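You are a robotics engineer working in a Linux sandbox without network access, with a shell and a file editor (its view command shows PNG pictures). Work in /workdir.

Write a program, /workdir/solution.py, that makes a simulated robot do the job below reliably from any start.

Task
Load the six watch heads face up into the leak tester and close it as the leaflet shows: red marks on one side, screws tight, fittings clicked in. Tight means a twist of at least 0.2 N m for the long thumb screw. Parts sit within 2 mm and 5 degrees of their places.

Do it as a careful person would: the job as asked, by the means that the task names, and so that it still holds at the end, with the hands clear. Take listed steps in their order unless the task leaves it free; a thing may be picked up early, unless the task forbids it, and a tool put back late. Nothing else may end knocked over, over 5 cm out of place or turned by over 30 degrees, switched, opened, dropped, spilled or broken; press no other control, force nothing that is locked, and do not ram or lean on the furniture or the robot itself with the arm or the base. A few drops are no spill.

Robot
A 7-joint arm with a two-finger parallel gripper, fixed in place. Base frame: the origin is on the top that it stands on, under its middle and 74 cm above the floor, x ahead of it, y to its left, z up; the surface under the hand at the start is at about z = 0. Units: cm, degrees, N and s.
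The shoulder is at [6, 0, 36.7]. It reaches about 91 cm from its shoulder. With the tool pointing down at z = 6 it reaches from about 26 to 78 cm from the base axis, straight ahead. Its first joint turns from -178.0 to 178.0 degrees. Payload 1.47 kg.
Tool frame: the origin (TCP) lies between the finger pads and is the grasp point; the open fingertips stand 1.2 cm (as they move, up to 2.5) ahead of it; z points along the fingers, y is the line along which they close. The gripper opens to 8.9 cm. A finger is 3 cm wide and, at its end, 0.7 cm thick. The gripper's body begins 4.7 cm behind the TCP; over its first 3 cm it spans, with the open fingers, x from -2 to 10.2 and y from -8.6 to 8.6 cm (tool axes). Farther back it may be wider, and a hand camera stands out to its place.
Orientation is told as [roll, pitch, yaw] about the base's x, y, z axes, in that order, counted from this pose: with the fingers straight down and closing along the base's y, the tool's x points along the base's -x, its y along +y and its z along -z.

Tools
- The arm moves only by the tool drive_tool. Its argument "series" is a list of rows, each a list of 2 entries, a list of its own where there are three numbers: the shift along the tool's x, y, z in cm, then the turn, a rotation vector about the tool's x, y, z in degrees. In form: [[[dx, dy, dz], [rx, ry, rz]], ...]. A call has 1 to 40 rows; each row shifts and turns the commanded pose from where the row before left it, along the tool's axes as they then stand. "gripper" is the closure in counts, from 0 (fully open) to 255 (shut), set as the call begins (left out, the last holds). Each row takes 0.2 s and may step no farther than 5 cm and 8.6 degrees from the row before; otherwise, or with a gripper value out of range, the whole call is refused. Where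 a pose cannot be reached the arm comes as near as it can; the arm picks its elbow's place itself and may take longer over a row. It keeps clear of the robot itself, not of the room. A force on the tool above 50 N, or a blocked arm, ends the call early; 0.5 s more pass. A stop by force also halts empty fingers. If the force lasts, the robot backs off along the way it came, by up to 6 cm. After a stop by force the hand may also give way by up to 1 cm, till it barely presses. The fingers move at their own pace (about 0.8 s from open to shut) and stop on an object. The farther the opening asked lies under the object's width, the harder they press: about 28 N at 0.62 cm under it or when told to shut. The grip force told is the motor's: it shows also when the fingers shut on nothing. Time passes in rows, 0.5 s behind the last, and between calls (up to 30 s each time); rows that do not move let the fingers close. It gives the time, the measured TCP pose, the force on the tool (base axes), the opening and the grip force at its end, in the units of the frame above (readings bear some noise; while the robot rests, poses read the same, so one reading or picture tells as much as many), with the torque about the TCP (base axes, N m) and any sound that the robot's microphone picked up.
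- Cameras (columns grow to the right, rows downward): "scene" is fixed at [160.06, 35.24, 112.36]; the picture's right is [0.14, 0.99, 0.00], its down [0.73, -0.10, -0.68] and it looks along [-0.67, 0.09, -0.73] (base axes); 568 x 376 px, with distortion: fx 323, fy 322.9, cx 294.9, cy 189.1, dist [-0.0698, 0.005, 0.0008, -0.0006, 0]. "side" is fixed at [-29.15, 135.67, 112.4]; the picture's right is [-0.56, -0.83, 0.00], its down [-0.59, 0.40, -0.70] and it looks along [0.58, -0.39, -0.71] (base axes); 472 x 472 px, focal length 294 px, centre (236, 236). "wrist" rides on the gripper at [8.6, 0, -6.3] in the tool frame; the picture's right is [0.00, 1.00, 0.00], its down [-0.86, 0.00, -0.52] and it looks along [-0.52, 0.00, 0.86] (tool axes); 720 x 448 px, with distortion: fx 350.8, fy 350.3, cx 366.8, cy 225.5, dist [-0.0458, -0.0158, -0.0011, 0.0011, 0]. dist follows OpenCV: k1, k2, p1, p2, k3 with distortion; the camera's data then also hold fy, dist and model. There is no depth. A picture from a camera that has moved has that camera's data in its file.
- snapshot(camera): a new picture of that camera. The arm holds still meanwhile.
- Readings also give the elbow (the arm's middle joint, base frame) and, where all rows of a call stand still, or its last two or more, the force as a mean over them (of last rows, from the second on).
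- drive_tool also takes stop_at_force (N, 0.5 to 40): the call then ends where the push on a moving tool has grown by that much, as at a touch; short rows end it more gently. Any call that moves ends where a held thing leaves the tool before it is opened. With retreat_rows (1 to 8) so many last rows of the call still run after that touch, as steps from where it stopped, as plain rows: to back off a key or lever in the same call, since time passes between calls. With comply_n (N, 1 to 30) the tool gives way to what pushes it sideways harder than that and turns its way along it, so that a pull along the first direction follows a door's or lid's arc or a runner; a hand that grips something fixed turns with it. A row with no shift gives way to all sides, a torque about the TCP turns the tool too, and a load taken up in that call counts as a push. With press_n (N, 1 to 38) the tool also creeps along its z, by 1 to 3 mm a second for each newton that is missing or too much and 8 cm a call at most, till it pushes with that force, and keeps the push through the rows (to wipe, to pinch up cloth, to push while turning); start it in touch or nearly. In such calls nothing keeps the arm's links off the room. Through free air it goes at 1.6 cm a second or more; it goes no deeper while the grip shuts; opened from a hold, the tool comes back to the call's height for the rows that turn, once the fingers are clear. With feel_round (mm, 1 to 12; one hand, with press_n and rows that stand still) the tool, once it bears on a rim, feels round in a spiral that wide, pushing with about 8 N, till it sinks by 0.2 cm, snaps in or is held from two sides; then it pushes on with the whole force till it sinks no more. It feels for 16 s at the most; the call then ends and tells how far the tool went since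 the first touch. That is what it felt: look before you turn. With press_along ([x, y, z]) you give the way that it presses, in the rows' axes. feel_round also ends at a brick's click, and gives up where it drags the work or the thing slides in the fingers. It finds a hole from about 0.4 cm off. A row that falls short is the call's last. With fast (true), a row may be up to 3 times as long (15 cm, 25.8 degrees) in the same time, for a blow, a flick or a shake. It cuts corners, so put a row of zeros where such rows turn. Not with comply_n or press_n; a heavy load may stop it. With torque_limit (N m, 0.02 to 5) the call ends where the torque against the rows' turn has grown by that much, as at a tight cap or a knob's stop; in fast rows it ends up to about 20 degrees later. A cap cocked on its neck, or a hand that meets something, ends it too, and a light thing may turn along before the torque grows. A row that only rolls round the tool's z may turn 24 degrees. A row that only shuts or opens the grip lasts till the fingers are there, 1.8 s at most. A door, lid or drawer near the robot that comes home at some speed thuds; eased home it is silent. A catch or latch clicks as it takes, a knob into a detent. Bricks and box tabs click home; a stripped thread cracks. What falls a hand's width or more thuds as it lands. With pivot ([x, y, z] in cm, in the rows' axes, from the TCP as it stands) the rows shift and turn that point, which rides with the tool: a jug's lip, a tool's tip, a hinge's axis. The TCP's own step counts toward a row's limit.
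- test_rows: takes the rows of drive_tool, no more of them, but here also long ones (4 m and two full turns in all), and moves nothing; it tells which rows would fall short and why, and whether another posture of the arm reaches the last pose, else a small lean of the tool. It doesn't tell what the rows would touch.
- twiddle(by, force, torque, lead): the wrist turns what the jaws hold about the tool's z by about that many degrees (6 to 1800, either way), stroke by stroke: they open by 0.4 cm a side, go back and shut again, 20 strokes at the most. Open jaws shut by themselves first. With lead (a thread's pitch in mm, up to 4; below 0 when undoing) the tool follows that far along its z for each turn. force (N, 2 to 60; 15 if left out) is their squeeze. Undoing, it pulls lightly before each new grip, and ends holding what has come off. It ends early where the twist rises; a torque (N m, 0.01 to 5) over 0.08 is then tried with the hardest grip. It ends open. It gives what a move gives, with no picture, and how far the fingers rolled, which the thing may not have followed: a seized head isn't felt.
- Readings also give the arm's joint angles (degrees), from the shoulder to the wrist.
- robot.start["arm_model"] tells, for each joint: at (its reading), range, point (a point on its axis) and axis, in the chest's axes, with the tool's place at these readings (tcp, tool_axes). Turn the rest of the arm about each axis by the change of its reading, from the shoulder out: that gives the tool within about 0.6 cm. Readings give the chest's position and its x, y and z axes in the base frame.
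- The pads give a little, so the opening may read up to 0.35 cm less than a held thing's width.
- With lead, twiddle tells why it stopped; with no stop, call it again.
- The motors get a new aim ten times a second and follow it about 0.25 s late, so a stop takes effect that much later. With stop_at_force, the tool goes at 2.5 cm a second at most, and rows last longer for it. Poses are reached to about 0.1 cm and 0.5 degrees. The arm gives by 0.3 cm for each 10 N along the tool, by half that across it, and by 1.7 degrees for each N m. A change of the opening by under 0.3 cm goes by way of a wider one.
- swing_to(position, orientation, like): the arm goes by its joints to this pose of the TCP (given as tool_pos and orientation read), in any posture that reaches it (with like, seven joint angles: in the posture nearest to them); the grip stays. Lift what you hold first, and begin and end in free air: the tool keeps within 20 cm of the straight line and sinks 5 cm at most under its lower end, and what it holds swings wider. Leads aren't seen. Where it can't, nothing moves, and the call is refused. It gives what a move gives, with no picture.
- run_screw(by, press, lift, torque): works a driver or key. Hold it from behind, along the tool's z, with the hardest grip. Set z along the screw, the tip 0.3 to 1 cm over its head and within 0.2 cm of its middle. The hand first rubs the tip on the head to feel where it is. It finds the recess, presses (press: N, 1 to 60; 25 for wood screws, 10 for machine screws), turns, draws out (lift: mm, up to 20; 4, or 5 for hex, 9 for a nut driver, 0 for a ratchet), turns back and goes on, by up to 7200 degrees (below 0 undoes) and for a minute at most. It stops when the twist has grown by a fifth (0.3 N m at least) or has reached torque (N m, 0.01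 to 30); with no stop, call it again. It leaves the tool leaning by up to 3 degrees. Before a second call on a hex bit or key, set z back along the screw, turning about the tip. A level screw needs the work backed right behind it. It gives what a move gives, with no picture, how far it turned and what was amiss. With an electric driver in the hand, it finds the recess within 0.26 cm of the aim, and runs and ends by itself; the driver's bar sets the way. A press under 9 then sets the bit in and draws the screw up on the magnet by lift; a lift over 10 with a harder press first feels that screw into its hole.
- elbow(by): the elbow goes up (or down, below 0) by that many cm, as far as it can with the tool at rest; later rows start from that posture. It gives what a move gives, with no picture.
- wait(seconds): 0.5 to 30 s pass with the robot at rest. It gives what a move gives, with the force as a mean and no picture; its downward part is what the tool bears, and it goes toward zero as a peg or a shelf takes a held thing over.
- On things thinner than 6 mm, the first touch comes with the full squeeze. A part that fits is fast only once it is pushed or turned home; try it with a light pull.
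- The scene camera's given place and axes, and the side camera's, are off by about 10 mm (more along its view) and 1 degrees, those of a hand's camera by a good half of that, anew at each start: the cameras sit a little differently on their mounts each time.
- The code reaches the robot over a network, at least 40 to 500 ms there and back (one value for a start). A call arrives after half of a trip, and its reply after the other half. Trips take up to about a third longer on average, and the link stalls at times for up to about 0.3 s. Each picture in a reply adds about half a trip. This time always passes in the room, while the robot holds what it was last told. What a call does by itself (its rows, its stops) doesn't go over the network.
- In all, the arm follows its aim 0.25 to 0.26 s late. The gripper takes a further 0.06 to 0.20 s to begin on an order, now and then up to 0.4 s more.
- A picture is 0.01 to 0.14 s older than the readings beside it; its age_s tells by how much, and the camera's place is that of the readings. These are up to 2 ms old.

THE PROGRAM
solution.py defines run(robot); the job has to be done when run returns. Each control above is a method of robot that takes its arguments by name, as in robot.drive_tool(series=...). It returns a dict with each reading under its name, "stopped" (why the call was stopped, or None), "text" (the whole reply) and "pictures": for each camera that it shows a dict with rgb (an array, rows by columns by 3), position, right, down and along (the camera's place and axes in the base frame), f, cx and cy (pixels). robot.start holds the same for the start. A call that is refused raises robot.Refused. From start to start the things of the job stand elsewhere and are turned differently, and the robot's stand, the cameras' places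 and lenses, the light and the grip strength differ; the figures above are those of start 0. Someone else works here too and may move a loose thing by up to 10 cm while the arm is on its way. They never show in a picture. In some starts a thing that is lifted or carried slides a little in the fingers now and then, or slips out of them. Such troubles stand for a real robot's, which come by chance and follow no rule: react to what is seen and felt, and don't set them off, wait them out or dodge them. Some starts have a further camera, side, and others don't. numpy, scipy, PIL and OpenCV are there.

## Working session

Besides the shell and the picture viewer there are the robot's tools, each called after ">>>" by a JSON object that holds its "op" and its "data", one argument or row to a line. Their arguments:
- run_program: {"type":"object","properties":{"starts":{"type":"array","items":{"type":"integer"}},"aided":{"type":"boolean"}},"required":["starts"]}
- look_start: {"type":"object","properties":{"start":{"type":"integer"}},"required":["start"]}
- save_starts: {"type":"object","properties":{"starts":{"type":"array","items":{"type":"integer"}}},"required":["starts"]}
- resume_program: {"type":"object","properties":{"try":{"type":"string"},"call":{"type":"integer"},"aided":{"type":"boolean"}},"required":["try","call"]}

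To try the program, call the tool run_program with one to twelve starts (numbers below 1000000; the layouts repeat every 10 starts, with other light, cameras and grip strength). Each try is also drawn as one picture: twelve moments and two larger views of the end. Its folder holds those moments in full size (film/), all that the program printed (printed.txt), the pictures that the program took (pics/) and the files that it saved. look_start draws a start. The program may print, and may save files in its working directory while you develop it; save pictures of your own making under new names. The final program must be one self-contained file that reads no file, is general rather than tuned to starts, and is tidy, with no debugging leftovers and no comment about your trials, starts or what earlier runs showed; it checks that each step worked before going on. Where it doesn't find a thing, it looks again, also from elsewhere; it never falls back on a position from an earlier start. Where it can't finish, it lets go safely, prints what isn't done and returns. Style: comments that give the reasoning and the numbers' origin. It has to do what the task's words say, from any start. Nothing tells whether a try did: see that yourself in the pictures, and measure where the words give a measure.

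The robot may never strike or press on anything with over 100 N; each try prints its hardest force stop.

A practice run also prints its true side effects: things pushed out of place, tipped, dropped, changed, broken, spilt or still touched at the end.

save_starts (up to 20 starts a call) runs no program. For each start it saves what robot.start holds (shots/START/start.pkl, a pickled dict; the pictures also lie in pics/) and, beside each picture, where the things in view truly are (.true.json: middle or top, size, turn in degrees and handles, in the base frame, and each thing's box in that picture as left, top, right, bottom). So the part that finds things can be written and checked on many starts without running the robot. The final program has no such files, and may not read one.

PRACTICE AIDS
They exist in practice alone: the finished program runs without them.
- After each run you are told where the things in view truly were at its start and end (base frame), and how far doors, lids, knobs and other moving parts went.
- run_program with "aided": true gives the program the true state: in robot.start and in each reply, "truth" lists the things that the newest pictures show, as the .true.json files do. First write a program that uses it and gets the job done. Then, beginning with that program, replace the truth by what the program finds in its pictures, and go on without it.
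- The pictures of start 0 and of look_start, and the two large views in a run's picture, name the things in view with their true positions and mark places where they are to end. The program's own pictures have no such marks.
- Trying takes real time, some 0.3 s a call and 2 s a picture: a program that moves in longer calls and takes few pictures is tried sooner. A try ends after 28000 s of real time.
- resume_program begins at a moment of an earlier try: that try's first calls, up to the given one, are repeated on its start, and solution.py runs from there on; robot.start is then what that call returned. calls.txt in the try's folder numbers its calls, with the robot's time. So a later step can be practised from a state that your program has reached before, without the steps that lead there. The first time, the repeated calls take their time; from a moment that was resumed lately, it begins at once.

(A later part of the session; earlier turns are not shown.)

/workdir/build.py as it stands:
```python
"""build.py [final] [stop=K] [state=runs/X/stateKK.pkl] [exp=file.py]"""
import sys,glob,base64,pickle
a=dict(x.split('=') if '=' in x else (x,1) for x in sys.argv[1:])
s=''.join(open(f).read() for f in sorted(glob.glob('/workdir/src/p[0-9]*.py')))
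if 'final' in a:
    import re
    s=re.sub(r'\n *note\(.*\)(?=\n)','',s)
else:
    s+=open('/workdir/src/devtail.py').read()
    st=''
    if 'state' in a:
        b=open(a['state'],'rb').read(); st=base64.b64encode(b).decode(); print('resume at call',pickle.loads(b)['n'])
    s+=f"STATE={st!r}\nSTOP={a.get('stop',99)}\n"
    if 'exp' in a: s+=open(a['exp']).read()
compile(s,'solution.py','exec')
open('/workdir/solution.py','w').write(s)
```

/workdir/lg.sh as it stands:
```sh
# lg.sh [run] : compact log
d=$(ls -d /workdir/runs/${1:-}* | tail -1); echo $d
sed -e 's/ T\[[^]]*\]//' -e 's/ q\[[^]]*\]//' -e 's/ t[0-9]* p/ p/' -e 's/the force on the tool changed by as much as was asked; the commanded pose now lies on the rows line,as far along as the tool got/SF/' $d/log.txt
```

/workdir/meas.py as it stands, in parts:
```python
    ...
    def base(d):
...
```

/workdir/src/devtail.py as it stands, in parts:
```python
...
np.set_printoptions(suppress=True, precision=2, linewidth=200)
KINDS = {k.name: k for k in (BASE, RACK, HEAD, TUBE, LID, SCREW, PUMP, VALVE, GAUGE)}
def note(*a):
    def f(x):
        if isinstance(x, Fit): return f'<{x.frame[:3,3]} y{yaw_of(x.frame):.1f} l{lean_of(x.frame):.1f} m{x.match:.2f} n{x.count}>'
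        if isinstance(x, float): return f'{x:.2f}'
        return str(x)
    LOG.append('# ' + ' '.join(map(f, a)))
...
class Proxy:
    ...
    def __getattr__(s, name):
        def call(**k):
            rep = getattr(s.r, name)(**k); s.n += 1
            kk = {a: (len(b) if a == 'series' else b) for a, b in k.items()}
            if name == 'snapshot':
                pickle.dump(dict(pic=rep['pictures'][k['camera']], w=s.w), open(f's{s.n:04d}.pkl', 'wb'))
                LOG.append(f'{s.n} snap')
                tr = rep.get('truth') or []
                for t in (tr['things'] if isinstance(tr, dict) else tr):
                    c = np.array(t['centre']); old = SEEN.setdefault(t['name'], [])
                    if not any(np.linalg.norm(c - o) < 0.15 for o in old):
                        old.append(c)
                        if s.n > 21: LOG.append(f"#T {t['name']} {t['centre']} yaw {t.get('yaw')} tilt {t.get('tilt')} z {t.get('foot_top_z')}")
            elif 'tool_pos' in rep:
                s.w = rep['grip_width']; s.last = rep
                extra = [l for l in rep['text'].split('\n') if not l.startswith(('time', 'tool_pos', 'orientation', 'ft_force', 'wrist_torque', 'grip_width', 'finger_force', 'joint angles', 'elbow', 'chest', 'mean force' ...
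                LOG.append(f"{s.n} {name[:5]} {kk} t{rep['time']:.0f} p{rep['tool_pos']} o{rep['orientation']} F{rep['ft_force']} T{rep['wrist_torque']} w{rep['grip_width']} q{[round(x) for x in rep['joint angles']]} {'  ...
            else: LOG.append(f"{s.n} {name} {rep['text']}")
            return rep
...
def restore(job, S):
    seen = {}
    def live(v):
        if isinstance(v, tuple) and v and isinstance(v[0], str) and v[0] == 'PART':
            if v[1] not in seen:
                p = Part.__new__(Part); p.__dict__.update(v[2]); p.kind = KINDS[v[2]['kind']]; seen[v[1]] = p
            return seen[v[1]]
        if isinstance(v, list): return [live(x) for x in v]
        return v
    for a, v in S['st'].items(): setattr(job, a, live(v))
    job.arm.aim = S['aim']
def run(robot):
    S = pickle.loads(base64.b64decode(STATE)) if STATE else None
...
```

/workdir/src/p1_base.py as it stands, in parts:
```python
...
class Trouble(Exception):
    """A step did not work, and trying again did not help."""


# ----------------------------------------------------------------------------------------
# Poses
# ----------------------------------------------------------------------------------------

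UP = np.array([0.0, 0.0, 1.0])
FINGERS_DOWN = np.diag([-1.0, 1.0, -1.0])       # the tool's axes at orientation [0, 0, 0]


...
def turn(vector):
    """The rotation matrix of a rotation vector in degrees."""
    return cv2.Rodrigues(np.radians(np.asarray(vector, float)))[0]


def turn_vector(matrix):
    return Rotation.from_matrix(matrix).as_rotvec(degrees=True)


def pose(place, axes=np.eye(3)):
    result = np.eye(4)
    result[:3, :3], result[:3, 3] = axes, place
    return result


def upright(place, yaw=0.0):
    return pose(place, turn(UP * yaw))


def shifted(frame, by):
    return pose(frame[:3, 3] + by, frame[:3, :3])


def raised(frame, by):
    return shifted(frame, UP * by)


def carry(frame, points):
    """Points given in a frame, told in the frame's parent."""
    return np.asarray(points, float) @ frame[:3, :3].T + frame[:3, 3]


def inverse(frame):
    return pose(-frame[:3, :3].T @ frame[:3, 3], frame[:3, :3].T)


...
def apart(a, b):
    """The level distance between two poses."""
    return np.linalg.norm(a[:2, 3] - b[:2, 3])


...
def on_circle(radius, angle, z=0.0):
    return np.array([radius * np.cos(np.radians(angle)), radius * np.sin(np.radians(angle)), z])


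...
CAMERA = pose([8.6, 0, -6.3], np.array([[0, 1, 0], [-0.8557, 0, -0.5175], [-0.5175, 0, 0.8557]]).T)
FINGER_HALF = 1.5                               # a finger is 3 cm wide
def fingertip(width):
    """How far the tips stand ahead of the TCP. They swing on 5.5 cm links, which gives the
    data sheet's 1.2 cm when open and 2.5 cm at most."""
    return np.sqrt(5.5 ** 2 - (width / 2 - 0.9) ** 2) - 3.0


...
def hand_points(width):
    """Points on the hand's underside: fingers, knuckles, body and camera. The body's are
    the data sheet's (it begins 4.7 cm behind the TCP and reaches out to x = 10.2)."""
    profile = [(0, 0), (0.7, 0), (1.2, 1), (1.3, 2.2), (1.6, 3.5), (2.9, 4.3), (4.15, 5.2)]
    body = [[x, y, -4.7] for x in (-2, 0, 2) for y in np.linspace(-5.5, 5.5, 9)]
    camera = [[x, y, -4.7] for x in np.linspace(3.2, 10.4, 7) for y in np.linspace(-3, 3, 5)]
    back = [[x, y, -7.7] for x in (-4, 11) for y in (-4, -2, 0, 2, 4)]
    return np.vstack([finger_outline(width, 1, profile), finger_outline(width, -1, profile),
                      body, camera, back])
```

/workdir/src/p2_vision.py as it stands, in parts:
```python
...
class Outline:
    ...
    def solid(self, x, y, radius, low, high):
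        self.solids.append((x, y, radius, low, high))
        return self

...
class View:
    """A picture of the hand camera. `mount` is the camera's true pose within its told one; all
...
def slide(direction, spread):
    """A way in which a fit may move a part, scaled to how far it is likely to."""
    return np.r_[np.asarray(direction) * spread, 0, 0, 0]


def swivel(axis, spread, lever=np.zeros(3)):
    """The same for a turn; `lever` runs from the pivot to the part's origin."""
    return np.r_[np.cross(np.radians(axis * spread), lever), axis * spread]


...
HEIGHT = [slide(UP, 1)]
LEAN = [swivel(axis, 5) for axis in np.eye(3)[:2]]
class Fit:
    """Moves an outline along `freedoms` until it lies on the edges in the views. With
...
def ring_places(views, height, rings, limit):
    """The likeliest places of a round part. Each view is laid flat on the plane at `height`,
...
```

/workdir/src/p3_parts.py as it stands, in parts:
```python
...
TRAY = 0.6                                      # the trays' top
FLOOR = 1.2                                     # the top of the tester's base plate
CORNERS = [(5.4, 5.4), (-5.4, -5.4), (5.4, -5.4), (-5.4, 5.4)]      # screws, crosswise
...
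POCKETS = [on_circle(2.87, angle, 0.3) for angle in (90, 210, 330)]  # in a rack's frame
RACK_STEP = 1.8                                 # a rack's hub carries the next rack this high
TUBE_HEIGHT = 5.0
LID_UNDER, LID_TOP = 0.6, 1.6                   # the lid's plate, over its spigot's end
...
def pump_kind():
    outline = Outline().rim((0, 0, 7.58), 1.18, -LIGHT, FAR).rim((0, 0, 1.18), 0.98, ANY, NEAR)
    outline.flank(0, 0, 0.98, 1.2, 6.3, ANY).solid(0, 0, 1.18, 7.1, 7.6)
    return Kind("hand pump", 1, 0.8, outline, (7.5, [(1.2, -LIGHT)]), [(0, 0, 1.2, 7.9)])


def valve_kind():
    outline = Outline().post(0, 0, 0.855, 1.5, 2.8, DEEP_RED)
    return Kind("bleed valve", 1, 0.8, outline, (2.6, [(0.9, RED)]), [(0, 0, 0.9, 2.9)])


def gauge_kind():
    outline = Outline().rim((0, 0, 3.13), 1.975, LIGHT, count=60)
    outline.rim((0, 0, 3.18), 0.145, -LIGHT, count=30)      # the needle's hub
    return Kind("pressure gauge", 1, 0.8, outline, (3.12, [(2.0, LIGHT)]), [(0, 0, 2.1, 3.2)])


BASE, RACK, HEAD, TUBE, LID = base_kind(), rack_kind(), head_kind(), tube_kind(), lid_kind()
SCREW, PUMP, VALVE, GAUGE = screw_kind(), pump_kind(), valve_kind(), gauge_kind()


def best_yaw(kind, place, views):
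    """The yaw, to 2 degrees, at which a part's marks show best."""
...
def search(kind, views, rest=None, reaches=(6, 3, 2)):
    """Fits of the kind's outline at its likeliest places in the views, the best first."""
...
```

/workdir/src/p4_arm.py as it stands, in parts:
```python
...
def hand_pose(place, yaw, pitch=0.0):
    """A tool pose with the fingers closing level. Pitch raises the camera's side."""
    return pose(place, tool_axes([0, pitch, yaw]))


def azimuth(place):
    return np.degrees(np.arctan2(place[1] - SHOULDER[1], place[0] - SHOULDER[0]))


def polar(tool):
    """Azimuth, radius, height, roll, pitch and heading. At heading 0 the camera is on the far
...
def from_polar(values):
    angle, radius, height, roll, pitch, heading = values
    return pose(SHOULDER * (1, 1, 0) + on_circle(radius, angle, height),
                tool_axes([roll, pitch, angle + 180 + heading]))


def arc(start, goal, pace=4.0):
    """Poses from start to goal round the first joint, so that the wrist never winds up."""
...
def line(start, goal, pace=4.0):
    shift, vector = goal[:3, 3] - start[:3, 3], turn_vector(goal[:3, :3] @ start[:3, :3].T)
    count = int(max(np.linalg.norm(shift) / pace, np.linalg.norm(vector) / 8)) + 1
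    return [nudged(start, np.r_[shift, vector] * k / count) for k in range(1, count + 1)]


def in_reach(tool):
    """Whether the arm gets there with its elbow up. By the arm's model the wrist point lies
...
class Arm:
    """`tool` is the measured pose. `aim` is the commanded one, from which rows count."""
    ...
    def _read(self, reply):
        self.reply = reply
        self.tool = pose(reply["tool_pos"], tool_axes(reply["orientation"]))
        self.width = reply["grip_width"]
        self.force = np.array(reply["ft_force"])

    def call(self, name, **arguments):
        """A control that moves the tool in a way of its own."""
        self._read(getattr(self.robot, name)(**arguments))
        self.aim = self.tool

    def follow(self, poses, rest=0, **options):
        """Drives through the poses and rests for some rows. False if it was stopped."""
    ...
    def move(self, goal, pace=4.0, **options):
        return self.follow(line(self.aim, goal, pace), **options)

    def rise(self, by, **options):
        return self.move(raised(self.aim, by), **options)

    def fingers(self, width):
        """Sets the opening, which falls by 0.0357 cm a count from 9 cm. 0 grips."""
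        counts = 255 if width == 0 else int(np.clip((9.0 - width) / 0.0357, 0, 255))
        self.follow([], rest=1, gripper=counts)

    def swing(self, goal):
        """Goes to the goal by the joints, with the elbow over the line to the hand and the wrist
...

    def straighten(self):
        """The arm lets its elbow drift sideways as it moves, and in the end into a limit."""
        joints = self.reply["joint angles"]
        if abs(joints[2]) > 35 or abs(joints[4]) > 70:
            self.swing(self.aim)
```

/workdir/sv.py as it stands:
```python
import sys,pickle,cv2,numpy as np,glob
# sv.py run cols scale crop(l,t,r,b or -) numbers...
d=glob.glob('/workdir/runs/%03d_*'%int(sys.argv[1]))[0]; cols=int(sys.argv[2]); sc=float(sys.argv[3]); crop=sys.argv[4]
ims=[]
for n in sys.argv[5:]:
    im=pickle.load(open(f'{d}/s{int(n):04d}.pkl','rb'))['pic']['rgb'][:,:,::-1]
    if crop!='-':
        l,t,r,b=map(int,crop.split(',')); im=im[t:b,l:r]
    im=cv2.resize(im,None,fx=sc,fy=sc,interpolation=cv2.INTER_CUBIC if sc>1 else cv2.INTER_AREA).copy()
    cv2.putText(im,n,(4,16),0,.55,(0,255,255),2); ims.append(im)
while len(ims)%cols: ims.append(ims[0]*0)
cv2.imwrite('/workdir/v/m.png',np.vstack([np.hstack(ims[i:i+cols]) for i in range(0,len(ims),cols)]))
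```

```bash
cd /workdir; grep -h -A0 -E '^# (spot|held)' runs/009*/log.txt runs/013_start4/log.txt runs/013_start7/log.txt | grep -v 'tester base' | sed -e 's/<\[[^]]*\]//' | cut -c1-110 | head -100; python3 sv.py 9 3 0.6 - $(ls runs/009*/s0*.pkl | tail -6 | sed 's/.*s0*\([0-9]*\).pkl/\1/')
```

```text
# spot watch rack  y0.8 l0.0 m0.92 n204> [ 0.   -0.02  0.  ]
--
# held  y0.3 l0.0 m0.84 n134> [-0.02  0.    0.02] [-0.04 -0.01  0.09]
--
# spot watch head  y-0.0 l0.0 m1.00 n143> [ 0.02 -0.01  0.  ]
--
# held  y-20.3 l1.5 m0.63 n122> [-0.04  0.01  0.  ] [0.86 1.01 0.  ]
--
# spot watch head  y-0.0 l0.0 m1.00 n142> [-0.01 -0.03  0.  ]
--
# held  y-69.9 l0.2 m0.61 n122> [-0.02 -0.01  0.05] [-0.16 -0.14 -0.  ]
--
# spot watch head  y-0.0 l0.0 m1.00 n144> [-0.01 -0.03  0.  ]
--
# held  y9.6 l0.3 m0.68 n128> [ 0.01 -0.03  0.03] [0.42 0.49 0.  ]
--
# spot watch rack  y0.9 l0.0 m0.93 n204> [-0.01 -0.02  0.  ]
--
# held  y0.4 l0.0 m0.81 n132> [-0.02 -0.    0.  ] [-0.03 -0.01  0.04]
--
# spot watch head  y-0.0 l0.0 m0.99 n143> [-0. -0.  0.]
--
# held  y-40.0 l0.0 m0.74 n128> [ 0. -0.  0.] [-0.01 -0.01 -0.  ]
--
# spot watch head  y-0.0 l0.0 m1.00 n142> [-0.   -0.02  0.  ]
--
# held  y-60.3 l4.8 m0.68 n128> [-0.04  0.03 -0.09] [ 4.03  3.39 -0.03]
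--
# spot watch head  y-0.0 l0.0 m0.98 n141> [ 0.01 -0.01  0.  ]
--
# held  y9.9 l1.5 m0.68 n127> [ 0.02 -0.03  0.04] [-0.92 -1.1  -0.01]
--
# spot chamber tube  y-0.0 l0.0 m0.69 n227> [-0.01  0.    0.  ]
--
# held  y0.1 l0.2 m0.55 n157> [-0.06  0.13 -0.05] [-0.04 -0.02 -0.  ]
--
# spot lid  y0.8 l0.0 m0.95 n277> [-0.01 -0.05  0.  ]
--
# held  y0.2 l0.0 m0.82 n180> [-0.03 -0.01 -0.04] [0.06 0.14 0.  ]
--
# spot watch rack  y59.6 l0.0 m0.88 n201> [0.   0.02 0.  ]
--
# held  y60.4 l0.0 m0.79 n132> [-0.   -0.01  0.03] [-0.14  0.03 -0.42]
--
# spot watch rack  y59.9 l0.0 m0.75 n201> [0.04 0.02 0.  ]
--
# spot watch head  y-0.0 l0.0 m1.00 n144> [ 0.02 -0.02  0.  ]
--
# held  y-59.8 l0.0 m0.74 n123> [0.   0.   0.07] [-0.  0. -0.]
--
# spot watch head  y-59.8 l0.0 m0.94 n142> [0.05 0.04 0.  ]
--
# spot watch head  y-0.0 l0.0 m0.98 n142> [ 0.04 -0.03  0.  ]
--
# held  y40.1 l0.0 m0.68 n120> [0.   0.   0.06] [-0. -0.  0.]
--
# spot watch head  y40.2 l0.0 m0.94 n141> [ 0.03 -0.    0.  ]
--
# spot watch head  y-0.0 l0.0 m1.00 n143> [ 0.04 -0.    0.  ]
--
# held  y-30.0 l0.0 m0.69 n123> [0.   0.   0.05] [-0.  0. -0.]
--
# spot watch head  y-30.0 l0.0 m0.95 n129> [0.03 0.01 0.  ]
--
# spot watch rack  y59.5 l0.0 m0.92 n215> [ 0.01 -0.01  0.  ]
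--
# held  y60.5 l0.7 m0.80 n121> [-0.01 -0.01  0.03] [-0.11  0.57 -0.37]
--
# spot watch rack  y59.9 l0.0 m0.70 n213> [0.02 0.03 0.  ]
--
# spot watch head  y-0.0 l0.0 m0.98 n143> [ 0.04 -0.02  0.  ]
--
# held  y-79.6 l0.0 m0.68 n122> [ 0.   -0.    0.08] [ 0. -0. -0.]
--
# spot watch head  y-79.8 l0.0 m0.82 n142> [ 0.14 -0.2   0.  ]
--
# spot watch head  y-0.0 l0.0 m0.99 n143> [0.05 0.01 0.  ]
--
# held  y50.0 l0.0 m0.62 n130> [0.   0.   0.01] [ 0. -0. -0.]
--
# spot watch head  y50.2 l0.0 m0.84 n141> [0.01 0.   0.  ]
--
# spot watch head  y-0.0 l0.0 m0.97 n143> [0.06 0.01 0.  ]
--
# held  y-49.9 l0.0 m0.65 n128> [ 0.   -0.    0.06] [-0. -0. -0.]
--
# spot watch head  y-49.9 l0.0 m0.98 n124> [-0.04  0.02  0.  ]
--
# spot chamber tube  y-0.0 l0.0 m0.68 n223> [-0.01  0.04  0.  ]
--
# held  y10.1 l0.1 m0.61 n157> [ 0.1  -0.01 -0.02] [ 0.03 -0.16 -0.  ]
--
# spot chamber tube  y10.0 l0.0 m0.72 n145> [-0.02  0.05  0.  ]
--
# spot lid  y179.6 l0.0 m0.93 n288> [-0.03 -0.01  0.  ]
--
# held  y-179.8 l0.3 m0.99 n188> [ 0.01 -0.01 -0.02] [-0.06  0.2  -0.2 ]
--
# spot lid  y-179.7 l0.0 m0.97 n288> [-0.03 -0.02  0.  ]
--
```

View /workdir/v/m.png

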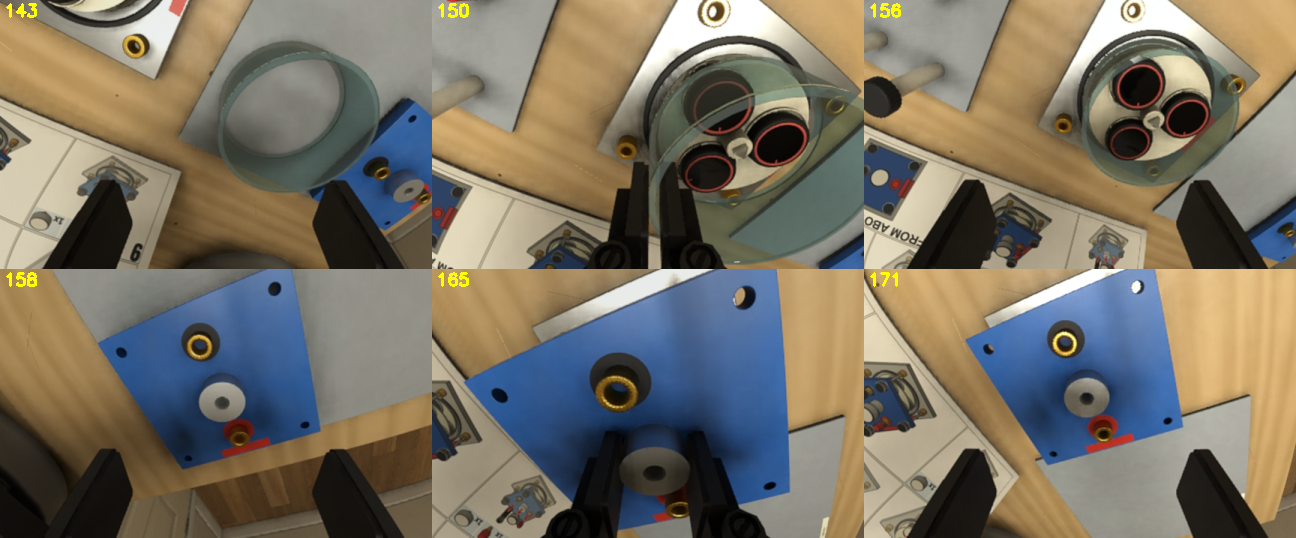

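```bash
cd /workdir; sh lg.sh 013_start4 | sed -n '/STEP 7/,/STEP 9/p' | cut -c1-200; sh lg.sh 013_start4 | grep -E 'mount|#T.*(head|rack)' | cut -c1-160
```

```text
# === STEP 7 stack watch head call 104
105 drive {n12} p[27.83,6.74,9.85] o[-0.2,0.2,-160.0] F[0.7,0.3,-1.1] w8.86 
106 snap
# spot watch head <[27.88  6.74  1.05] y-0.0 l0.0 m0.98 n143> [ 0.04 -0.02  0.  ]
107 drive {n1,g123} p[27.85,6.75,9.84] o[-0.2,0.2,-160.0] F[-0.4,0.1,-0.5] w4.6 
108 drive {n1} p[27.92,6.64,6.32] o[-0.2,0.0,-160.0] F[-0.6,1.1,0.2] w4.6 
109 drive {n7,sf6} p[27.91,6.69,3.77] o[-0.2,0.2,-160.0] F[-0.1,-0.5,0.6] w4.6 
110 drive {n1,g255} p[27.91,6.68,3.79] o[-0.2,0.2,-160.0] F[0.3,0.3,0.1] w3.9 
111 drive {n2} p[27.8,6.73,5.26] o[-0.2,0.2,-160.0] F[0.6,1.3,0.6] w3.9 
112 drive {n14} p[50.99,-11.93,7.79] o[-0.3,0.5,120.4] F[-0.2,0.1,-0.2] w3.9 
113 snap
#T sealed watch head [51.0, -11.9, 5.5] yaw -170.0 tilt 1 z [5.0, 6.1]
# held <[ 51.04 -11.92   5.11] y-79.6 l0.0 m0.68 n122> [ 0.   -0.    0.08] [ 0. -0. -0.]
114 drive {n3} p[51.0,-11.86,6.62] o[-0.3,0.4,120.4] F[-0.8,-0.6,-0.5] w3.9 
# sink [-0.02 -0.02  0.66]
115 drive {n11,sf4} p[51.12,-11.85,6.04] o[-0.3,0.4,120.4] F[0.1,-0.2,-0.1] w3.9 stopped in row 9: SF
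# sink [ 0.1  -0.01  0.08]
116 drive {n1,g123} p[51.09,-11.85,6.03] o[-0.2,0.0,120.4] F[0.1,-0.2,0.5] w4.58 
117 drive {n3} p[50.99,-11.89,8.52] o[-0.2,0.0,120.4] F[-0.3,0.8,-0.4] w4.58 
118 drive {n3,g0} p[50.98,-11.9,12.5] o[-0.2,0.0,120.4] F[0.2,-0.2,0.5] w8.87 
119 snap
#T sealed watch head [51.1, -11.9, 3.6] yaw -170.0 tilt 7 z [2.8, 4.3]
# spot watch head <[ 51.18 -12.03   3.3 ] y-79.8 l0.0 m0.82 n142> [ 0.14 -0.2   0.  ]
# spot tester base <[51.01 -8.99  0.  ] y-179.8 l0.0 m0.96 n227> [-0.01 -0.03  0.  ]
# === STEP 8 stack watch head call 119
120 drive {n12} p[19.74,0.11,10.12] o[0.1,-19.9,-179.8] F[0.5,-0.7,-0.6] w8.87 
121 snap
#T yellow lead [6.8, -17.7, 0.2] yaw None tilt None z None
# spot watch head <[19.95  0.25  1.05] y-0.0 l0.0 m0.99 n143> [0.05 0.01 0.  ]
122 drive {n1,g123} p[19.79,0.12,10.13] o[0.1,-19.9,-179.9] F[0.4,0.4,-0.4] w4.6 
123 drive {n1} p[19.78,0.12,6.6] o[0.1,-20.1,-179.9] F[0.3,0.1,-0.7] w4.6 
124 drive {n7,sf6} p[19.81,0.19,4.09] o[0.1,-19.9,-179.9] F[-0.7,-1.6,0.1] w4.6 
125 drive {n1,g255} p[19.82,0.19,4.09] o[0.1,-19.8,-179.9] F[-0.2,0.7,0.2] w3.93 
126 drive {n2} p[19.72,0.17,5.63] o[0.1,-19.8,-179.9] F[0.6,-0.3,-0.8] w3.93 
127 drive {n13} p[53.46,-7.64,8.18] o[0.2,-19.9,-129.9] F[-1.0,0.3,-0.5] w3.93 
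128 snap
#T sealed watch head [53.5, -7.5, 5.6] yaw 51.0 tilt 0 z [5.1, 6.2]
# held <[53.58 -7.5   5.16] y50.0 l0.0 m0.62 n130> [0.   0.   0.01] [ 0. -0. -0.]
129 drive {n3} p[53.4,-7.7,7.0] o[0.2,-19.9,-130.0] F[0.1,-0.4,-0.7] w3.93 
130 drive {n1} p[53.41,-7.69,7.02] o[0.2,-19.9,-129.9] F[0.0,0.3,-0.5] w3.93 
# sink [ 0.   -0.06  0.69]
131 drive {n11,sf4} p[53.39,-7.63,6.37] o[0.2,-19.9,-129.5] F[-0.5,0.2,0.6] w3.93 stopped in row 10: SF
# sink [-0.02  0.01  0.04]
132 drive {n1,g123} p[53.39,-7.63,6.37] o[0.2,-19.9,-129.5] F[0.3,0.3,0.2] w4.62 
133 drive {n3} p[53.36,-7.64,8.88] o[0.2,-19.9,-129.5] F[0.3,0.4,0.5] w4.62 
134 drive {n3,g0} p[53.37,-7.67,12.82] o[0.2,-19.8,-129.5] F[-0.2,0.3,-1.1] w8.87 
135 snap
#T sealed watch head [51.2, -11.9, 3.8] yaw -170.0 tilt 2 z [3.2, 4.4]
# spot watch head <[53.51 -7.55  3.3 ] y50.2 l0.0 m0.84 n141> [0.01 0.   0.  ]
# spot tester base <[51.02 -8.96  0.  ] y-179.9 l0.0 m0.91 n192> [0.   0.03 0.  ]
# === STEP 9 stack watch head call 135
# mount [0.38 0.41 1.17] [-0.22 -0.46 -0.4 ] base [51.01 -8.98  0.  ] -179.87 [(' rack', [72.7, 0.8]), (' rack', [87.1, 0.7]), (' head', [34.9, -0.7]), (' head'
#T round watch rack [51.0, -9.0, 4.5] yaw 180.0 tilt 0 z [3.3, 5.7]
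#T round watch rack [51.0, -9.0, 2.4] yaw 180.0 tilt 0 z [1.2, 3.6]
#T sealed watch head [51.0, -11.8, 3.7] yaw -104.0 tilt 0 z [3.2, 4.3]
#T sealed watch head [51.1, -11.9, 2.0] yaw -104.0 tilt 0 z [1.5, 2.6]
#T sealed watch head [53.4, -7.7, 3.8] yaw -74.0 tilt 0 z [3.3, 4.4]
#T sealed watch head [53.5, -7.5, 2.0] yaw -74.0 tilt 0 z [1.5, 2.6]
#T sealed watch head [48.5, -7.5, 3.8] yaw -52.0 tilt 0 z [3.2, 4.3]
#T sealed watch head [48.5, -7.6, 2.0] yaw -52.0 tilt 0 z [1.5, 2.6]
#T round watch rack [51.1, -8.9, 6.4] yaw -180.0 tilt 0 z [5.2, 7.6]
#T round watch rack [51.1, -9.0, 4.2] yaw 180.0 tilt 0 z [3.0, 5.4]
#T sealed watch head [51.0, -11.9, 5.5] yaw -170.0 tilt 1 z [5.0, 6.1]
#T sealed watch head [51.1, -11.9, 3.6] yaw -170.0 tilt 7 z [2.8, 4.3]
#T sealed watch head [53.5, -7.5, 5.6] yaw 51.0 tilt 0 z [5.1, 6.2]
#T sealed watch head [51.2, -11.9, 3.8] yaw -170.0 tilt 2 z [3.2, 4.4]
#T sealed watch head [48.5, -7.6, 5.5] yaw -117.0 tilt 0 z [5.0, 6.1]
```

```bash
cd /workdir; python3 - <<'EOF'
import re
p='src/p4_arm.py'; s=open(p).read()
s=s.replace('''        self.force = np.array(reply["ft_force"])
''','''        self.force = np.array(reply["ft_force"])
        self.joints = reply["joint angles"]
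''')
a=s.index('    def straighten(self):')
s=s[:a]+'''    def steer(self, goal):
        """The joints stick by 1 mm or so, and each small move shakes them loose, so the miss
        that is measured is made up for in small moves."""
        self.move(goal, 0.5)
        for _ in range(3):
            miss = (goal[:3, 3] - self.tool[:3, 3]) * (1, 1, 0)
            if np.linalg.norm(miss) < 0.06:
                break
            self.move(shifted(self.aim, 0.6 * miss))

    def straighten(self):
        """The elbow drifts sideways as the hand turns, and in the end into a joint's limit.
        Raising it as far as it goes brings it back over the line to the hand."""
        if abs(self.joints[2]) > 15:
            self._read(self.robot.elbow(by=20))

    def unwind(self):
        """Rolls the last joint back to the middle of its range."""
        count = int(abs(self.joints[6]) / 8) + 1
        self.follow([self.aim @ upright((0, 0, 0), -self.joints[6] * k / count)
                     for k in range(1, count + 1)])


'''
open(p,'w').write(s)

p='src/p1_base.py'; s=open(p).read()
s=s.replace('''    """A step did not work, and trying again did not help."""
''','''    """A step did not work, and trying again did not help."""


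class Lost(Trouble):
    """A part is not where it should be. It is likeliest to lie near one of `places`."""

    def __init__(self, part, places):
        super().__init__(f"the {part.kind.name} keeps getting away")
        self.places = places
''')
s=s.replace('''    back = [[x, y, -7.7] for x in (-4, 11) for y in (-4, -2, 0, 2, 4)]
''','''    back = [[x, y, -7.7] for x in (-4, 11) for y in (-4, -2, 0, 2, 4)]
    back += [on_circle(5, angle, z) for angle in range(0, 360, 45) for z in (-15, -25)]
''')
open(p,'w').write(s)

p='src/p3_parts.py'; s=open(p).read()
s+='''def search_fallen(kind, views):
    """The same for a part that may lie aslant, on the table or on anything up to the lid."""
    height, rings = kind.rings
    freedoms = kind.freedoms + HEIGHT + LEAN
    fits = []
    for view, rest in itertools.product(views, np.arange(0, 8, 1.5)):
        for place in ring_places([view], rest + height, rings, kind.number + 2):
            place = place - UP * height
            frame = upright(place, best_yaw(kind, place, [view]) if kind.period else 0)
            fit = Fit(kind.outline, frame, [view], freedoms, (10, 6, 3, 2))
            if fit.match > 0.35:
                fits.append(Fit(kind.outline, fit.frame, views, freedoms, (15, 10, 6, 3, 2)))
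    return sorted(fits, key=lambda fit: -fit.match)


'''
open(p,'w').write(s)
EOF
cat > src/p5_bench.py <<'EOF'
# ----------------------------------------------------------------------------------------
# The bench: what stands where, and how the hand gets about
# ----------------------------------------------------------------------------------------

SURE = 0.55                                     # true fits match 0.7 and more, false ones 0.45


class Part:
    def __init__(self, kind, frame):
        self.kind, self.frame = kind, frame
        self.fitted = False                     # it sits in the tester

    def solids(self, frame=None):
        """Rows of (x, y, radius, low, top) in the base frame."""
        frame = self.frame if frame is None else frame
        return [(*carry(frame, (x, y, 0))[:2], radius, frame[2, 3], frame[2, 3] + top)
                for x, y, radius, top in self.kind.solids]


def gaps(points, solids):
    """For each point, about how far it is from the nearest solid."""
    x, y, radius, _, top = np.array(solids).T
    sideways = np.hypot(points[:, :1] - x, points[:, 1:2] - y) - radius
    return np.maximum(sideways, points[:, 2:] - top).min(axis=1)


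def view_pose(target, distance, heading, pitch):
    """The tool pose that has the target in the middle of the picture."""
    tool = hand_pose(target, azimuth(target) + 180 + heading, pitch)
    return shifted(tool, target - carry(tool @ CAMERA, (0, 0, distance)))


class Bench:
    def __init__(self, robot):
        self.arm = Arm(robot)
        self.mount = np.eye(4)
        self.base = None
        self.parts = []
        self.stands = []                        # solids that stay when their part is gone
        self.unknown = 9.0                      # how high things not yet found may reach
        self.held = None                        # the part in the hand
        self.in_hand = None                     # its frame in the tool's

    def solids(self, without=None):
        """All that the hand must keep off: trays, holders, parts and the leaflet's stand,
        which is 42 cm long and 27 cm high and begins 18 cm to the base's +y side."""
        leaflet = [(*carry(self.base.frame, (x, 27, 0))[:2], 9, 0, 27) for x in range(-18, 19, 6)]
        return [(0, 0, 500, 0, self.unknown)] + leaflet + self.stands + self.blockers(without)

    def blockers(self, without=None):
        return [solid for part in [self.base] + self.parts
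                if part is not without and part is not self.held for solid in part.solids()]

    def travel(self, goal):
        """Goes up, over and down to the goal, as low as leaves 1.5 cm to spare."""
        arm = self.arm
        if abs(arm.joints[2]) > 90:
            # The shoulder has turned right over. With the upper arm upright, the first and
            # third joints share an axis and can turn back against each other.
            neutral = from_polar([azimuth(arm.aim[:3, 3]), 48, 36, 0, 0, 0])
            arm.rise(36 - arm.aim[2, 3])
            arm.follow(arc(arm.aim, neutral))
            arm.swing(neutral)
        points = hand_points(arm.width)
        if self.held:
            reach = max(solid[2] for solid in self.held.kind.solids)
            foot = [on_circle(r, a) for r in (reach / 2, reach) for a in range(0, 360, 15)]
            points = np.vstack([points, carry(self.in_hand, foot)])
        solids = self.solids()
        for height in np.arange(min(arm.aim[2, 3], goal[2, 3], 39), 40, 1.0):
            first, last = [raised(end, max(height - end[2, 3], 0)) for end in (arm.aim, goal)]
            way = [first] + arc(first, last, 1.5)
            if all(gaps(carry(tool, points), solids).min() > 1.5 for tool in way):
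                break
        way = line(arm.aim, first) + arc(first, last) + line(last, goal)
        arrived = arm.follow(way, rest=1)
        if self.held:
            self.check_held(way)
        if not arrived:
            raise Trouble("the hand was stopped on its way")
        arm.straighten()

    def look(self):
        picture = self.arm.robot.snapshot(camera="wrist")["pictures"]["wrist"]
        return View(picture, self.arm.width, self.mount)

    def look_from(self, tool):
        self.travel(tool)
        return self.look()

    def views_of(self, target, distance):
        """Two views of a place from different sides, as far as the hand gets there."""
        views = []
        for side in (1, -1):
            options = [view_pose(target, distance + more, side * heading, pitch)
                       for more in (0, 6) for heading in (35, 70, 15, 110)
                       for pitch in (15, 25, 5, 35, -5, 45, -15)]
            for tool in filter(in_reach, options):
                if gaps(carry(tool, hand_points(self.arm.width)), self.solids()).min() > 2:
                    views.append(self.look_from(tool))
                    break
        return views

    def find_base(self):
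        """Looks straight down from 36 cm, well over the leaflet, turning farther and farther
        from where the hand began."""
        arm = self.arm
        arm.rise(max(36 - arm.aim[2, 3], 0), gripper=0)
        first = azimuth(arm.aim[:3, 3])
        for offset in (0, 20, -20, 45, -45, 70, -70):
            arm.swing(from_polar([first + offset, 44, 36, 0, 25, 0]))
            view = self.look()
            for fit in search(BASE, [view], reaches=(10, 6, 3, 2))[:1]:
                if fit.match > 0.3 and self.calibrate(fit.frame, view):
                    return
        raise Trouble("the tester's base is nowhere to be seen")

    def calibrate(self, frame, first_view):
        """Fits the camera's mount and the base together. The mount is off by up to 1.2 cm, and
        only views that differ in heading and pitch tell that from an error in the place."""
        self.base = Part(BASE, frame)
        centre = frame[:3, 3] + UP * FLOOR
        views = [first_view] + [
            self.look_from(view_pose(centre, *where))
            for where in ((25, 60, 20), (24, 125, 0), (22, 0, 0), (24, -125, 0), (22, -60, 10))]
        fit = Fit(BASE.outline, frame, views, BASE.freedoms, (30, 20, 12, 6, 3, 2, 2), calibrate=True)
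        self.base.frame = fit.frame
        if fit.match < 0.7:
            self.mount[:] = np.eye(4)
        return fit.match >= 0.7

    def survey(self):
        """Finds the parts in the trays, which lie at the base's two ends."""
        views = [view for x in (25, -25)
                 for view in self.views_of(carry(self.base.frame, (x, -2, 0)), 33)]
        for kind in KINDS:
            fits = [fit for fit in search(kind, views) if fit.match > SURE][:kind.number]
            self.parts += [Part(kind, fit.frame) for fit in fits]
        for kind in KINDS:
            while sum(part.kind is kind for part in self.parts) < kind.number:
                self.hunt(kind, [])
        self.stands = [(*p.frame[:2, 3], 0.8, 0, 6.8) for p in self.parts if p.kind is SCREW]
        self.unknown = TRAY

    def hunt(self, kind, places):
        """Looks for a part whose place is not known: first at these places, then all over."""
        others = [part.frame for part in self.parts if part.kind is kind]
        around = [carry(self.base.frame, (x, y, 0))
                  for y in (0, -15, 12) for x in (18, -18, 34, -34, 0)]
        freedoms = kind.freedoms + HEIGHT + LEAN
        for place in list(places) + around:
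            views = self.views_of(place, 28)
            fits = [fit for fit in search_fallen(kind, views) if fit.match > 0.35 and
                    all(np.linalg.norm((fit.frame - other)[:3, 3]) > 1 for other in others)]
            note("hunt", kind.name, place, *fits[:3])
            for fit in fits[:1]:
                views = self.views_of(fit.frame[:3, 3], 22) or views
                for reaches in ((10, 6, 3), (3, 2)):
                    fit = Fit(kind.outline, fit.frame, views, freedoms, reaches, self.blockers())
                note("closer", fit)
                if fit.match > SURE:
                    self.parts.append(Part(kind, fit.frame))
                    return self.parts[-1]
        raise Trouble(f"a {kind.name} is nowhere to be seen")


EOF
python3 - <<'EOF'
p='/workdir/src/p3_parts.py'; s=open(p).read()
s=s.replace('''pump_kind(), valve_kind(), gauge_kind()
''','''pump_kind(), valve_kind(), gauge_kind()
KINDS = (RACK, HEAD, TUBE, LID, SCREW, PUMP, VALVE, GAUGE)
''')
open(p,'w').write(s)
p='/workdir/src/devtail.py'; s=open(p).read()
s=s.replace("KINDS = {k.name","BYNAME = {k.name").replace("KINDS[v[2]","BYNAME[v[2]")
s=s.replace('''c = np.array(t['centre']); old''','''c = np.r_[t['centre'], (t.get('tilt') or 0) / 10]; old''')
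s=s.replace('''if not any(np.linalg.norm(c - o) < 0.15 for o in old):''','''if not any(np.linalg.norm(c - o) < 0.15 for o in old) and t.get('tilt') is not None:''')
s=s.replace('''            kk = {a: (len(b) if a == 'series' else b) for a, b in k.items()}''','''            kk = {a: (len(b) if a == 'series' else b) for a, b in k.items() if a not in ('press_along', 'position', 'orientation', 'like')}''')
s=s.replace(""".replace('the force on the tool changed by as much as stop_at_force', 'SF'))""",""".replace('the force on the tool changed by as much as was asked; the commanded pose now lies on the rows line,as far along as the tool got', 'SF').replace('out of reach,approached as far as the arm can', 'OOR'))""")
s=s.replace('''    for a, v in S['st'].items(): setattr(job, a, live(v))
''','''    for a, v in S['st'].items(): setattr(job, a, live(v))
    if 'unknown' not in S['st']: job.unknown = TRAY
''')
open(p,'w').write(s)
EOF
cat > src/p6_job.py <<'EOF'
# ----------------------------------------------------------------------------------------
# Handling parts
# ----------------------------------------------------------------------------------------

class Grip:
    """How a kind of part is held. width: between the pads. low: the fingers' lowest corner over
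    the part's foot. play: how much wider the fingers open. draw: the lift that frees it from
    its holder. offset: the held wall's distance from the part's middle."""

    def __init__(self, width, low, play, draw, offset=0.0):
        self.width, self.low, self.play, self.draw, self.offset = width, low, play, draw, offset

    def tool(self, frame, yaw, pitch, side=1):
        """The tool's pose on a part. A pitched finger holds the part close to its low corner,
        so that little of its depth is lost."""
        edge = -np.clip(pitch / 12, -1, 1) * (self.low < 3)
        height = self.low + (FINGER_HALF - abs(edge)) * np.sin(np.radians(abs(pitch)))
        tool = frame @ hand_pose(UP * height, yaw, pitch)
        return tool @ pose([-edge, side * self.offset, -fingertip(self.width)])


GRIPS = {RACK: Grip(1.6, 0.68, 1.2, 1.5), HEAD: Grip(3.9, 0.33, 0.7, 1.5),
         TUBE: Grip(0.6, 3.5, 1.2, 1.5, offset=5.29), LID: Grip(3.2, 1.8, 1.2, 1.5),
         SCREW: Grip(2.55, 5.6, 1.2, 7.0), PUMP: Grip(2.36, 5.8, 1.2, 2.0),
         VALVE: Grip(1.75, 1.4, 1.2, 2.0), GAUGE: Grip(4.1, 1.6, 1.0, 2.0)}

# Where to try a part that does not go in: twice on the spot, since the arm alone errs by
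# 1 mm, then in rings about as far apart as the holes' play.
TRIES = [np.zeros(3)] * 2 + [on_circle(radius, angle) for radius, step in ((0.13, 90), (0.25, 45))
                             for angle in range(0, 360, step)]


class Handler(Bench):
    def crowding(self, tool, part):
        """A cost for having the open hand there; infinite if it touches or cannot get there."""
        grip = GRIPS[part.kind]
        if not (in_reach(tool) and in_reach(raised(tool, grip.draw + 1))):
            return np.inf
        room = gaps(carry(tool, hand_points(grip.width + grip.play)), self.solids(part))
        _, _, _, _, pitch, heading = polar(tool)
        if room.min() < 0.02:
            return np.inf
        return np.sum(np.clip(1 - room / 1.2, 0, 1) ** 2) + abs(pitch) / 2 + (heading / 90) ** 2

    def placing(self, part, in_hand, goal):
        """The best (cost, tool pose) that puts the part on the goal, or on a turn of it that
        looks the same."""
        tools = [goal @ upright((0, 0, 0), yaw) @ inverse(in_hand)
                 for yaw in range(0, 360, part.kind.period or 10)]
        return min(((self.crowding(tool, part), tool) for tool in tools), key=lambda pair: pair[0])

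    def plan(self, part, goal):
        """The grasp that is best for taking the part and for putting it on the goal."""
        grip, options = GRIPS[part.kind], []
        for pitch in (0, -5, 5, -10, 10, -15, 15, -20, 20, 25, 30, 35, 40):
            grasps = [grip.tool(part.frame, yaw, pitch, side) for yaw in range(0, 360, 10)
                      for side in ((1, -1) if grip.offset else (1,))]
            if part.kind is LID:                # its sockets stand on the boss's -x and +x
                grasps = [tool for tool in grasps if abs(tool[:3, 1] @ part.frame[:3, 0]) < 0.5]
            costs = [self.crowding(tool, part) for tool in grasps]
            for k in np.argsort(costs)[:12 if part.kind.period else 2]:
                if costs[k] < np.inf:
                    cost, _ = self.placing(part, inverse(grasps[k]) @ part.frame, goal)
                    options.append((costs[k] + cost, grasps[k]))
        cost, grasp = min(options, key=lambda pair: pair[0], default=(np.inf, None))
        if cost == np.inf:
            raise Trouble(f"there is no way to hold the {part.kind.name}")
        return grasp

    def hover(self, tool, height):
        """The pose over this one from which to look, leaning as needed to stay in reach."""
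        over = raised(tool, height)
        options = [over @ pose((0, 0, 0), turn((0, extra, 0))) for extra in (0, 5, -5, 10, -10)]
        return next(filter(in_reach, options), over)

    def spot(self, part, view, freedoms=None):
        """Brings a part's place up to date, if it shows near where it was."""
        fit = Fit(part.kind.outline, part.frame, [view], freedoms or part.kind.freedoms,
                  blockers=self.blockers(part))
        note("spot", part.kind.name, fit, fit.frame[:3, 3] - part.frame[:3, 3])
        if fit.match > SURE and fit.count > 20:
            part.frame = fit.frame
        return fit.match > SURE and fit.count > 20

    def reach_for(self, part, grasp):
        """Brings the open fingers round the part, where a last look shows it."""
        arm, grip = self.arm, GRIPS[part.kind]
        in_hand = inverse(grasp) @ part.frame
        self.travel(self.hover(grasp, 6))
        if not self.spot(part, self.look()):
            raise Lost(part, [part.frame[:3, 3]])
        grasp = part.frame @ inverse(in_hand)
        arm.fingers(grip.width + grip.play)
        arm.move(raised(grasp, 2.5))
        if not arm.move(grasp, 0.4, stop_at_force=6) and arm.tool[2, 3] > grasp[2, 3] + 0.2:
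            raise Lost(part, [part.frame[:3, 3]])

    def take(self, part, goal):
        arm, grip = self.arm, GRIPS[part.kind]
        grasp = self.plan(part, goal)
        side = (inverse(grasp) @ part.frame)[1, 3]
        self.reach_for(part, grasp)
        arm.fingers(0)
        if abs(arm.width - grip.width) > 0.4:
            raise Lost(part, [part.frame[:3, 3]])
        self.held, self.in_hand = part, inverse(arm.tool) @ part.frame
        self.in_hand[1, 3] = side               # the fingers centre it between them
        part.fitted = False
        arm.rise(grip.draw, pace=1.0)
        self.check_held()

    def check_held(self, way=()):
        """If the part has left the fingers, it fell somewhere along the way so far."""
        if self.arm.width > GRIPS[self.held.kind].width - 0.4:
            return
        here = self.arm.tool
        way = list(way) or [here]
        way = way[:np.argmin([apart(tool, here) for tool in way]) + 1]
        places = [carry(tool @ self.in_hand, (0, 0, 0)) * (1, 1, 0) for tool in way[::-4]]
        note("SLIP", self.held.kind.name, places)
        raise Lost(self.held, places)

    def see_in_hand(self):
        """Measures how the held part has slid. Small round parts look alike all along the line
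        of sight, so for them only the slide under their weight is fitted."""
        self.check_held()
        kind, view = self.held.kind, self.look()
        frame = view.tool @ self.in_hand
        along, across = view.tool[:3, 0], view.tool[:3, 1]
        lever = frame[:3, 3] - carry(view.tool, (0, 0, fingertip(view.width) - 1))
        freedoms = [slide(UP, 0.3)]
        if kind in (SCREW, PUMP):
            freedoms += [swivel(across, 1.5, lever)]
        if kind in (RACK, LID, TUBE):
            freedoms += [slide(np.cross(across, UP), 0.2), slide(across, 0.05),
                         swivel(across, 2, lever), swivel(along, 1, lever)] + kind.freedoms[2:]
        fits = [Fit(kind.bare, raised(frame, -drop), [view], freedoms, (5, 3, 2))
                for drop in (0, 0.3, 0.6, 0.9)]
        fit = max(fits, key=lambda fit: fit.match)
        note("held", fit, np.array([np.cross(across, UP), across, UP]) @ (fit.frame[:3, 3] - frame[:3, 3]), turn_vector(view.tool[:3, :3].T @ fit.frame[:3, :3] @ frame[:3, :3].T @ view.tool[:3, :3]))
        if fit.match > 0.45:
            self.in_hand = inverse(view.tool) @ fit.frame

    def held_frame(self):
        return self.arm.tool @ self.in_hand

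    def over(self, goal):
        """How high the held part stands over the goal."""
        return self.held_frame()[2, 3] - goal[2, 3]

    def steer(self, frame):
        self.arm.steer(frame @ inverse(self.in_hand))
        self.check_held()

    def sink(self, goal, pace=0.1):
        """Lowers the held part until it bears, and tells how high over the goal it stands.
        A stop on a chamfer eases the hand sideways, so it goes on while it gains."""
        height = np.inf
        while True:
            last, height = height, self.over(goal)
            note("sink", self.held_frame()[:3, 3] - goal[:3, 3])
            if height < 0.12 or last - height < 0.08:
                return height
            self.arm.rise(-height - 0.4, pace=pace, stop_at_force=4)
            self.check_held()

    def bring(self, goal, entry):
        """Carries the held part to over the goal and gives the turn of the goal it is to take."""
        _, tool = self.placing(self.held, self.in_hand, goal)
        goal = tool @ self.in_hand
        self.travel(raised(tool, entry + 1.5))
        self.see_in_hand()
        return goal

    def enter(self, goal, entry, slack=0.0):
        """Gets the held part onto the goal, whose hole or peg begins `entry` cm over it."""
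        for offset in TRIES:
            self.steer(shifted(goal, offset + UP * (entry + 0.35)))
            if self.sink(goal) < 0.12 + slack:
                return
            self.see_in_hand()
            if self.over(goal) < 0.12 + slack:
                return
            self.arm.rise(entry + 0.35 - self.over(goal), pace=0.5)
        raise Trouble(f"the {self.held.kind.name} does not go in")

    def back_off(self):
        """Draws the open fingers up off a part, and looks at it."""
        arm = self.arm
        arm.rise(2.5, pace=1.0)
        arm.move(self.hover(arm.aim, 4), gripper=0, rest=1)
        return self.look()

    def let_go(self, frame):
        """Opens a little, draws back, and checks that the part stands where it was put."""
        part, grip = self.held, GRIPS[self.held.kind]
        self.arm.fingers(grip.width + grip.play)
        part.frame, part.fitted, self.held = frame, True, None
        if not self.spot(part, self.back_off()) or apart(part.frame, frame) > 0.4:
            raise Lost(part, [frame[:3, 3]])


EOF
cat > src/p7_job.py <<'EOF'
# ----------------------------------------------------------------------------------------
# The job
# ----------------------------------------------------------------------------------------

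CLOSED = FLOOR + TUBE_HEIGHT - LID_UNDER        # the height of the lid's foot on the tube
SCREW_START, SCREW_SEAT = 2.3, 1.7              # the tip's height, before and after turning
TIGHT = 0.3                                     # N m: the 0.2 asked for, and half as much again


class Job(Handler):
    def install(self, kind, goal, insert):
        """Takes the nearest loose part of a kind and has `insert` put it on the goal. One that
        slips, or that someone has moved, is looked for and taken again."""
        part = min((p for p in self.parts if p.kind is kind and not p.fitted),
                   key=lambda p: apart(p.frame, goal))
        for _ in range(5):
            try:
                self.take(part, goal)
                insert(goal)
                return part
            except Lost as lost:
                print("LOST", kind.name, self.arm.robot.n)
                self.held = None
                self.parts.remove(part)
                self.arm.fingers(GRIPS[kind].width + GRIPS[kind].play)
                self.back_off()
                part = self.hunt(kind, lost.places)
        raise Trouble(f"the {kind.name} keeps getting away")

    def stack(self, kind, place, entry):
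        def insert(goal):
            goal = self.bring(goal, entry)
            self.enter(goal, entry)
            self.let_go(goal)

        self.install(kind, self.base.frame @ pose(place), insert)

    def lid(self):
        return next(part for part in self.parts if part.kind is LID)

    def drop_screw(self, corner):
        def insert(hole):
            hole = self.bring(hole, 1.2)
            self.enter(hole, 1.2)
            bush = pose(carry(self.base.frame, (*corner, SCREW_START)), hole[:3, :3])
            self.steer(raised(bush, 0.5))
            self.sink(bush)
            self.let_go(bush)

        screw = self.install(SCREW, self.lid().frame @ pose((*corner, LID_TOP - 1.2)), insert)
        screw.corner = corner
        self.spot(self.lid(), self.look())

    def turn_screw(self, corner, degrees):
        """Turns a screw in by so many degrees at most; tells whether it came tight."""
        arm = self.arm
        screw = next(p for p in self.parts if getattr(p, "corner", None) == corner)
        screw.frame = upright(screw.frame[:3, 3])
        grasp = GRIPS[SCREW].tool(raised(screw.frame, 0.4), azimuth(screw.frame[:3, 3]) + 180, 0)
        self.reach_for(screw, grasp)
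        rolled, tight = 0, False
        while rolled < degrees - 6 and not tight:
            arm.call("twiddle", by=min(degrees - rolled, 1800), lead=1.0, torque=TIGHT)
            rolled += arm.reply["fingers rolled"]
            tight = "torque asked" in (arm.reply["stopped"] or "")
            if arm.reply["stopped"] and not tight:
                raise Trouble("a screw does not turn: " + arm.reply["stopped"])
        arm.rise(3, pace=1.0)
        arm.unwind()
        arm.swing(raised(grasp, 6))
        screw.frame = raised(screw.frame, -rolled / 3600)
        self.spot(screw, self.look(), HEIGHT)
        note("TURNED", corner, rolled, tight, screw.frame[2, 3])

    def click_in(self, kind, x, top):
        arm = self.arm

        def insert(goal):
            goal = self.bring(goal, 0.65)
            self.steer(raised(goal, 1.0))
            self.sink(goal)
            arm.follow([], rest=10, press_n=18, feel_round=3, press_along=(-arm.tool[2, :3]).tolist())
            arm.aim = arm.tool
            note("pressed", self.held_frame()[:3, 3] - goal[:3, 3], arm.reply["text"])
            arm.rise(0.03 * arm.force[2], pace=0.1)
            arm.aim = arm.tool
            arm.rise(0.6, pace=0.1, stop_at_force=5)
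            note("pulled", self.held_frame()[:3, 3] - goal[:3, 3])
            self.let_go(raised(goal, -0.1))

        self.spot(self.lid(), self.look())
        self.install(kind, self.lid().frame @ pose((x, 0, top - 0.65)), insert)

    def steps(self):
        steps = [(self.find_base,), (self.survey,)]
        for level in (FLOOR, FLOOR + RACK_STEP):
            steps.append((self.stack, RACK, UP * level, 0.7))
            steps += [(self.stack, HEAD, pocket + UP * level, 0.3) for pocket in POCKETS]
        steps.append((self.stack, TUBE, UP * FLOOR, 4.0))
        steps.append((self.stack, LID, UP * CLOSED, 0.6))
        steps += [(self.drop_screw, corner) for corner in CORNERS]
        steps += [(self.turn_screw, CORNERS[k], by) for k, by in ((0, 1900), (1, 3600), (0, 1800), (2, 3600), (3, 3600), (1, 360), (0, 360), (2, 360))]
        steps += [(self.click_in, PUMP, 4, 2.6), (self.click_in, VALVE, -4, 2.6), (self.click_in, GAUGE, 0, 3.2)]
        return steps
EOF
python3 build.py state=runs/009_start2/state12.pkl
```

```text
resume at call 171
```

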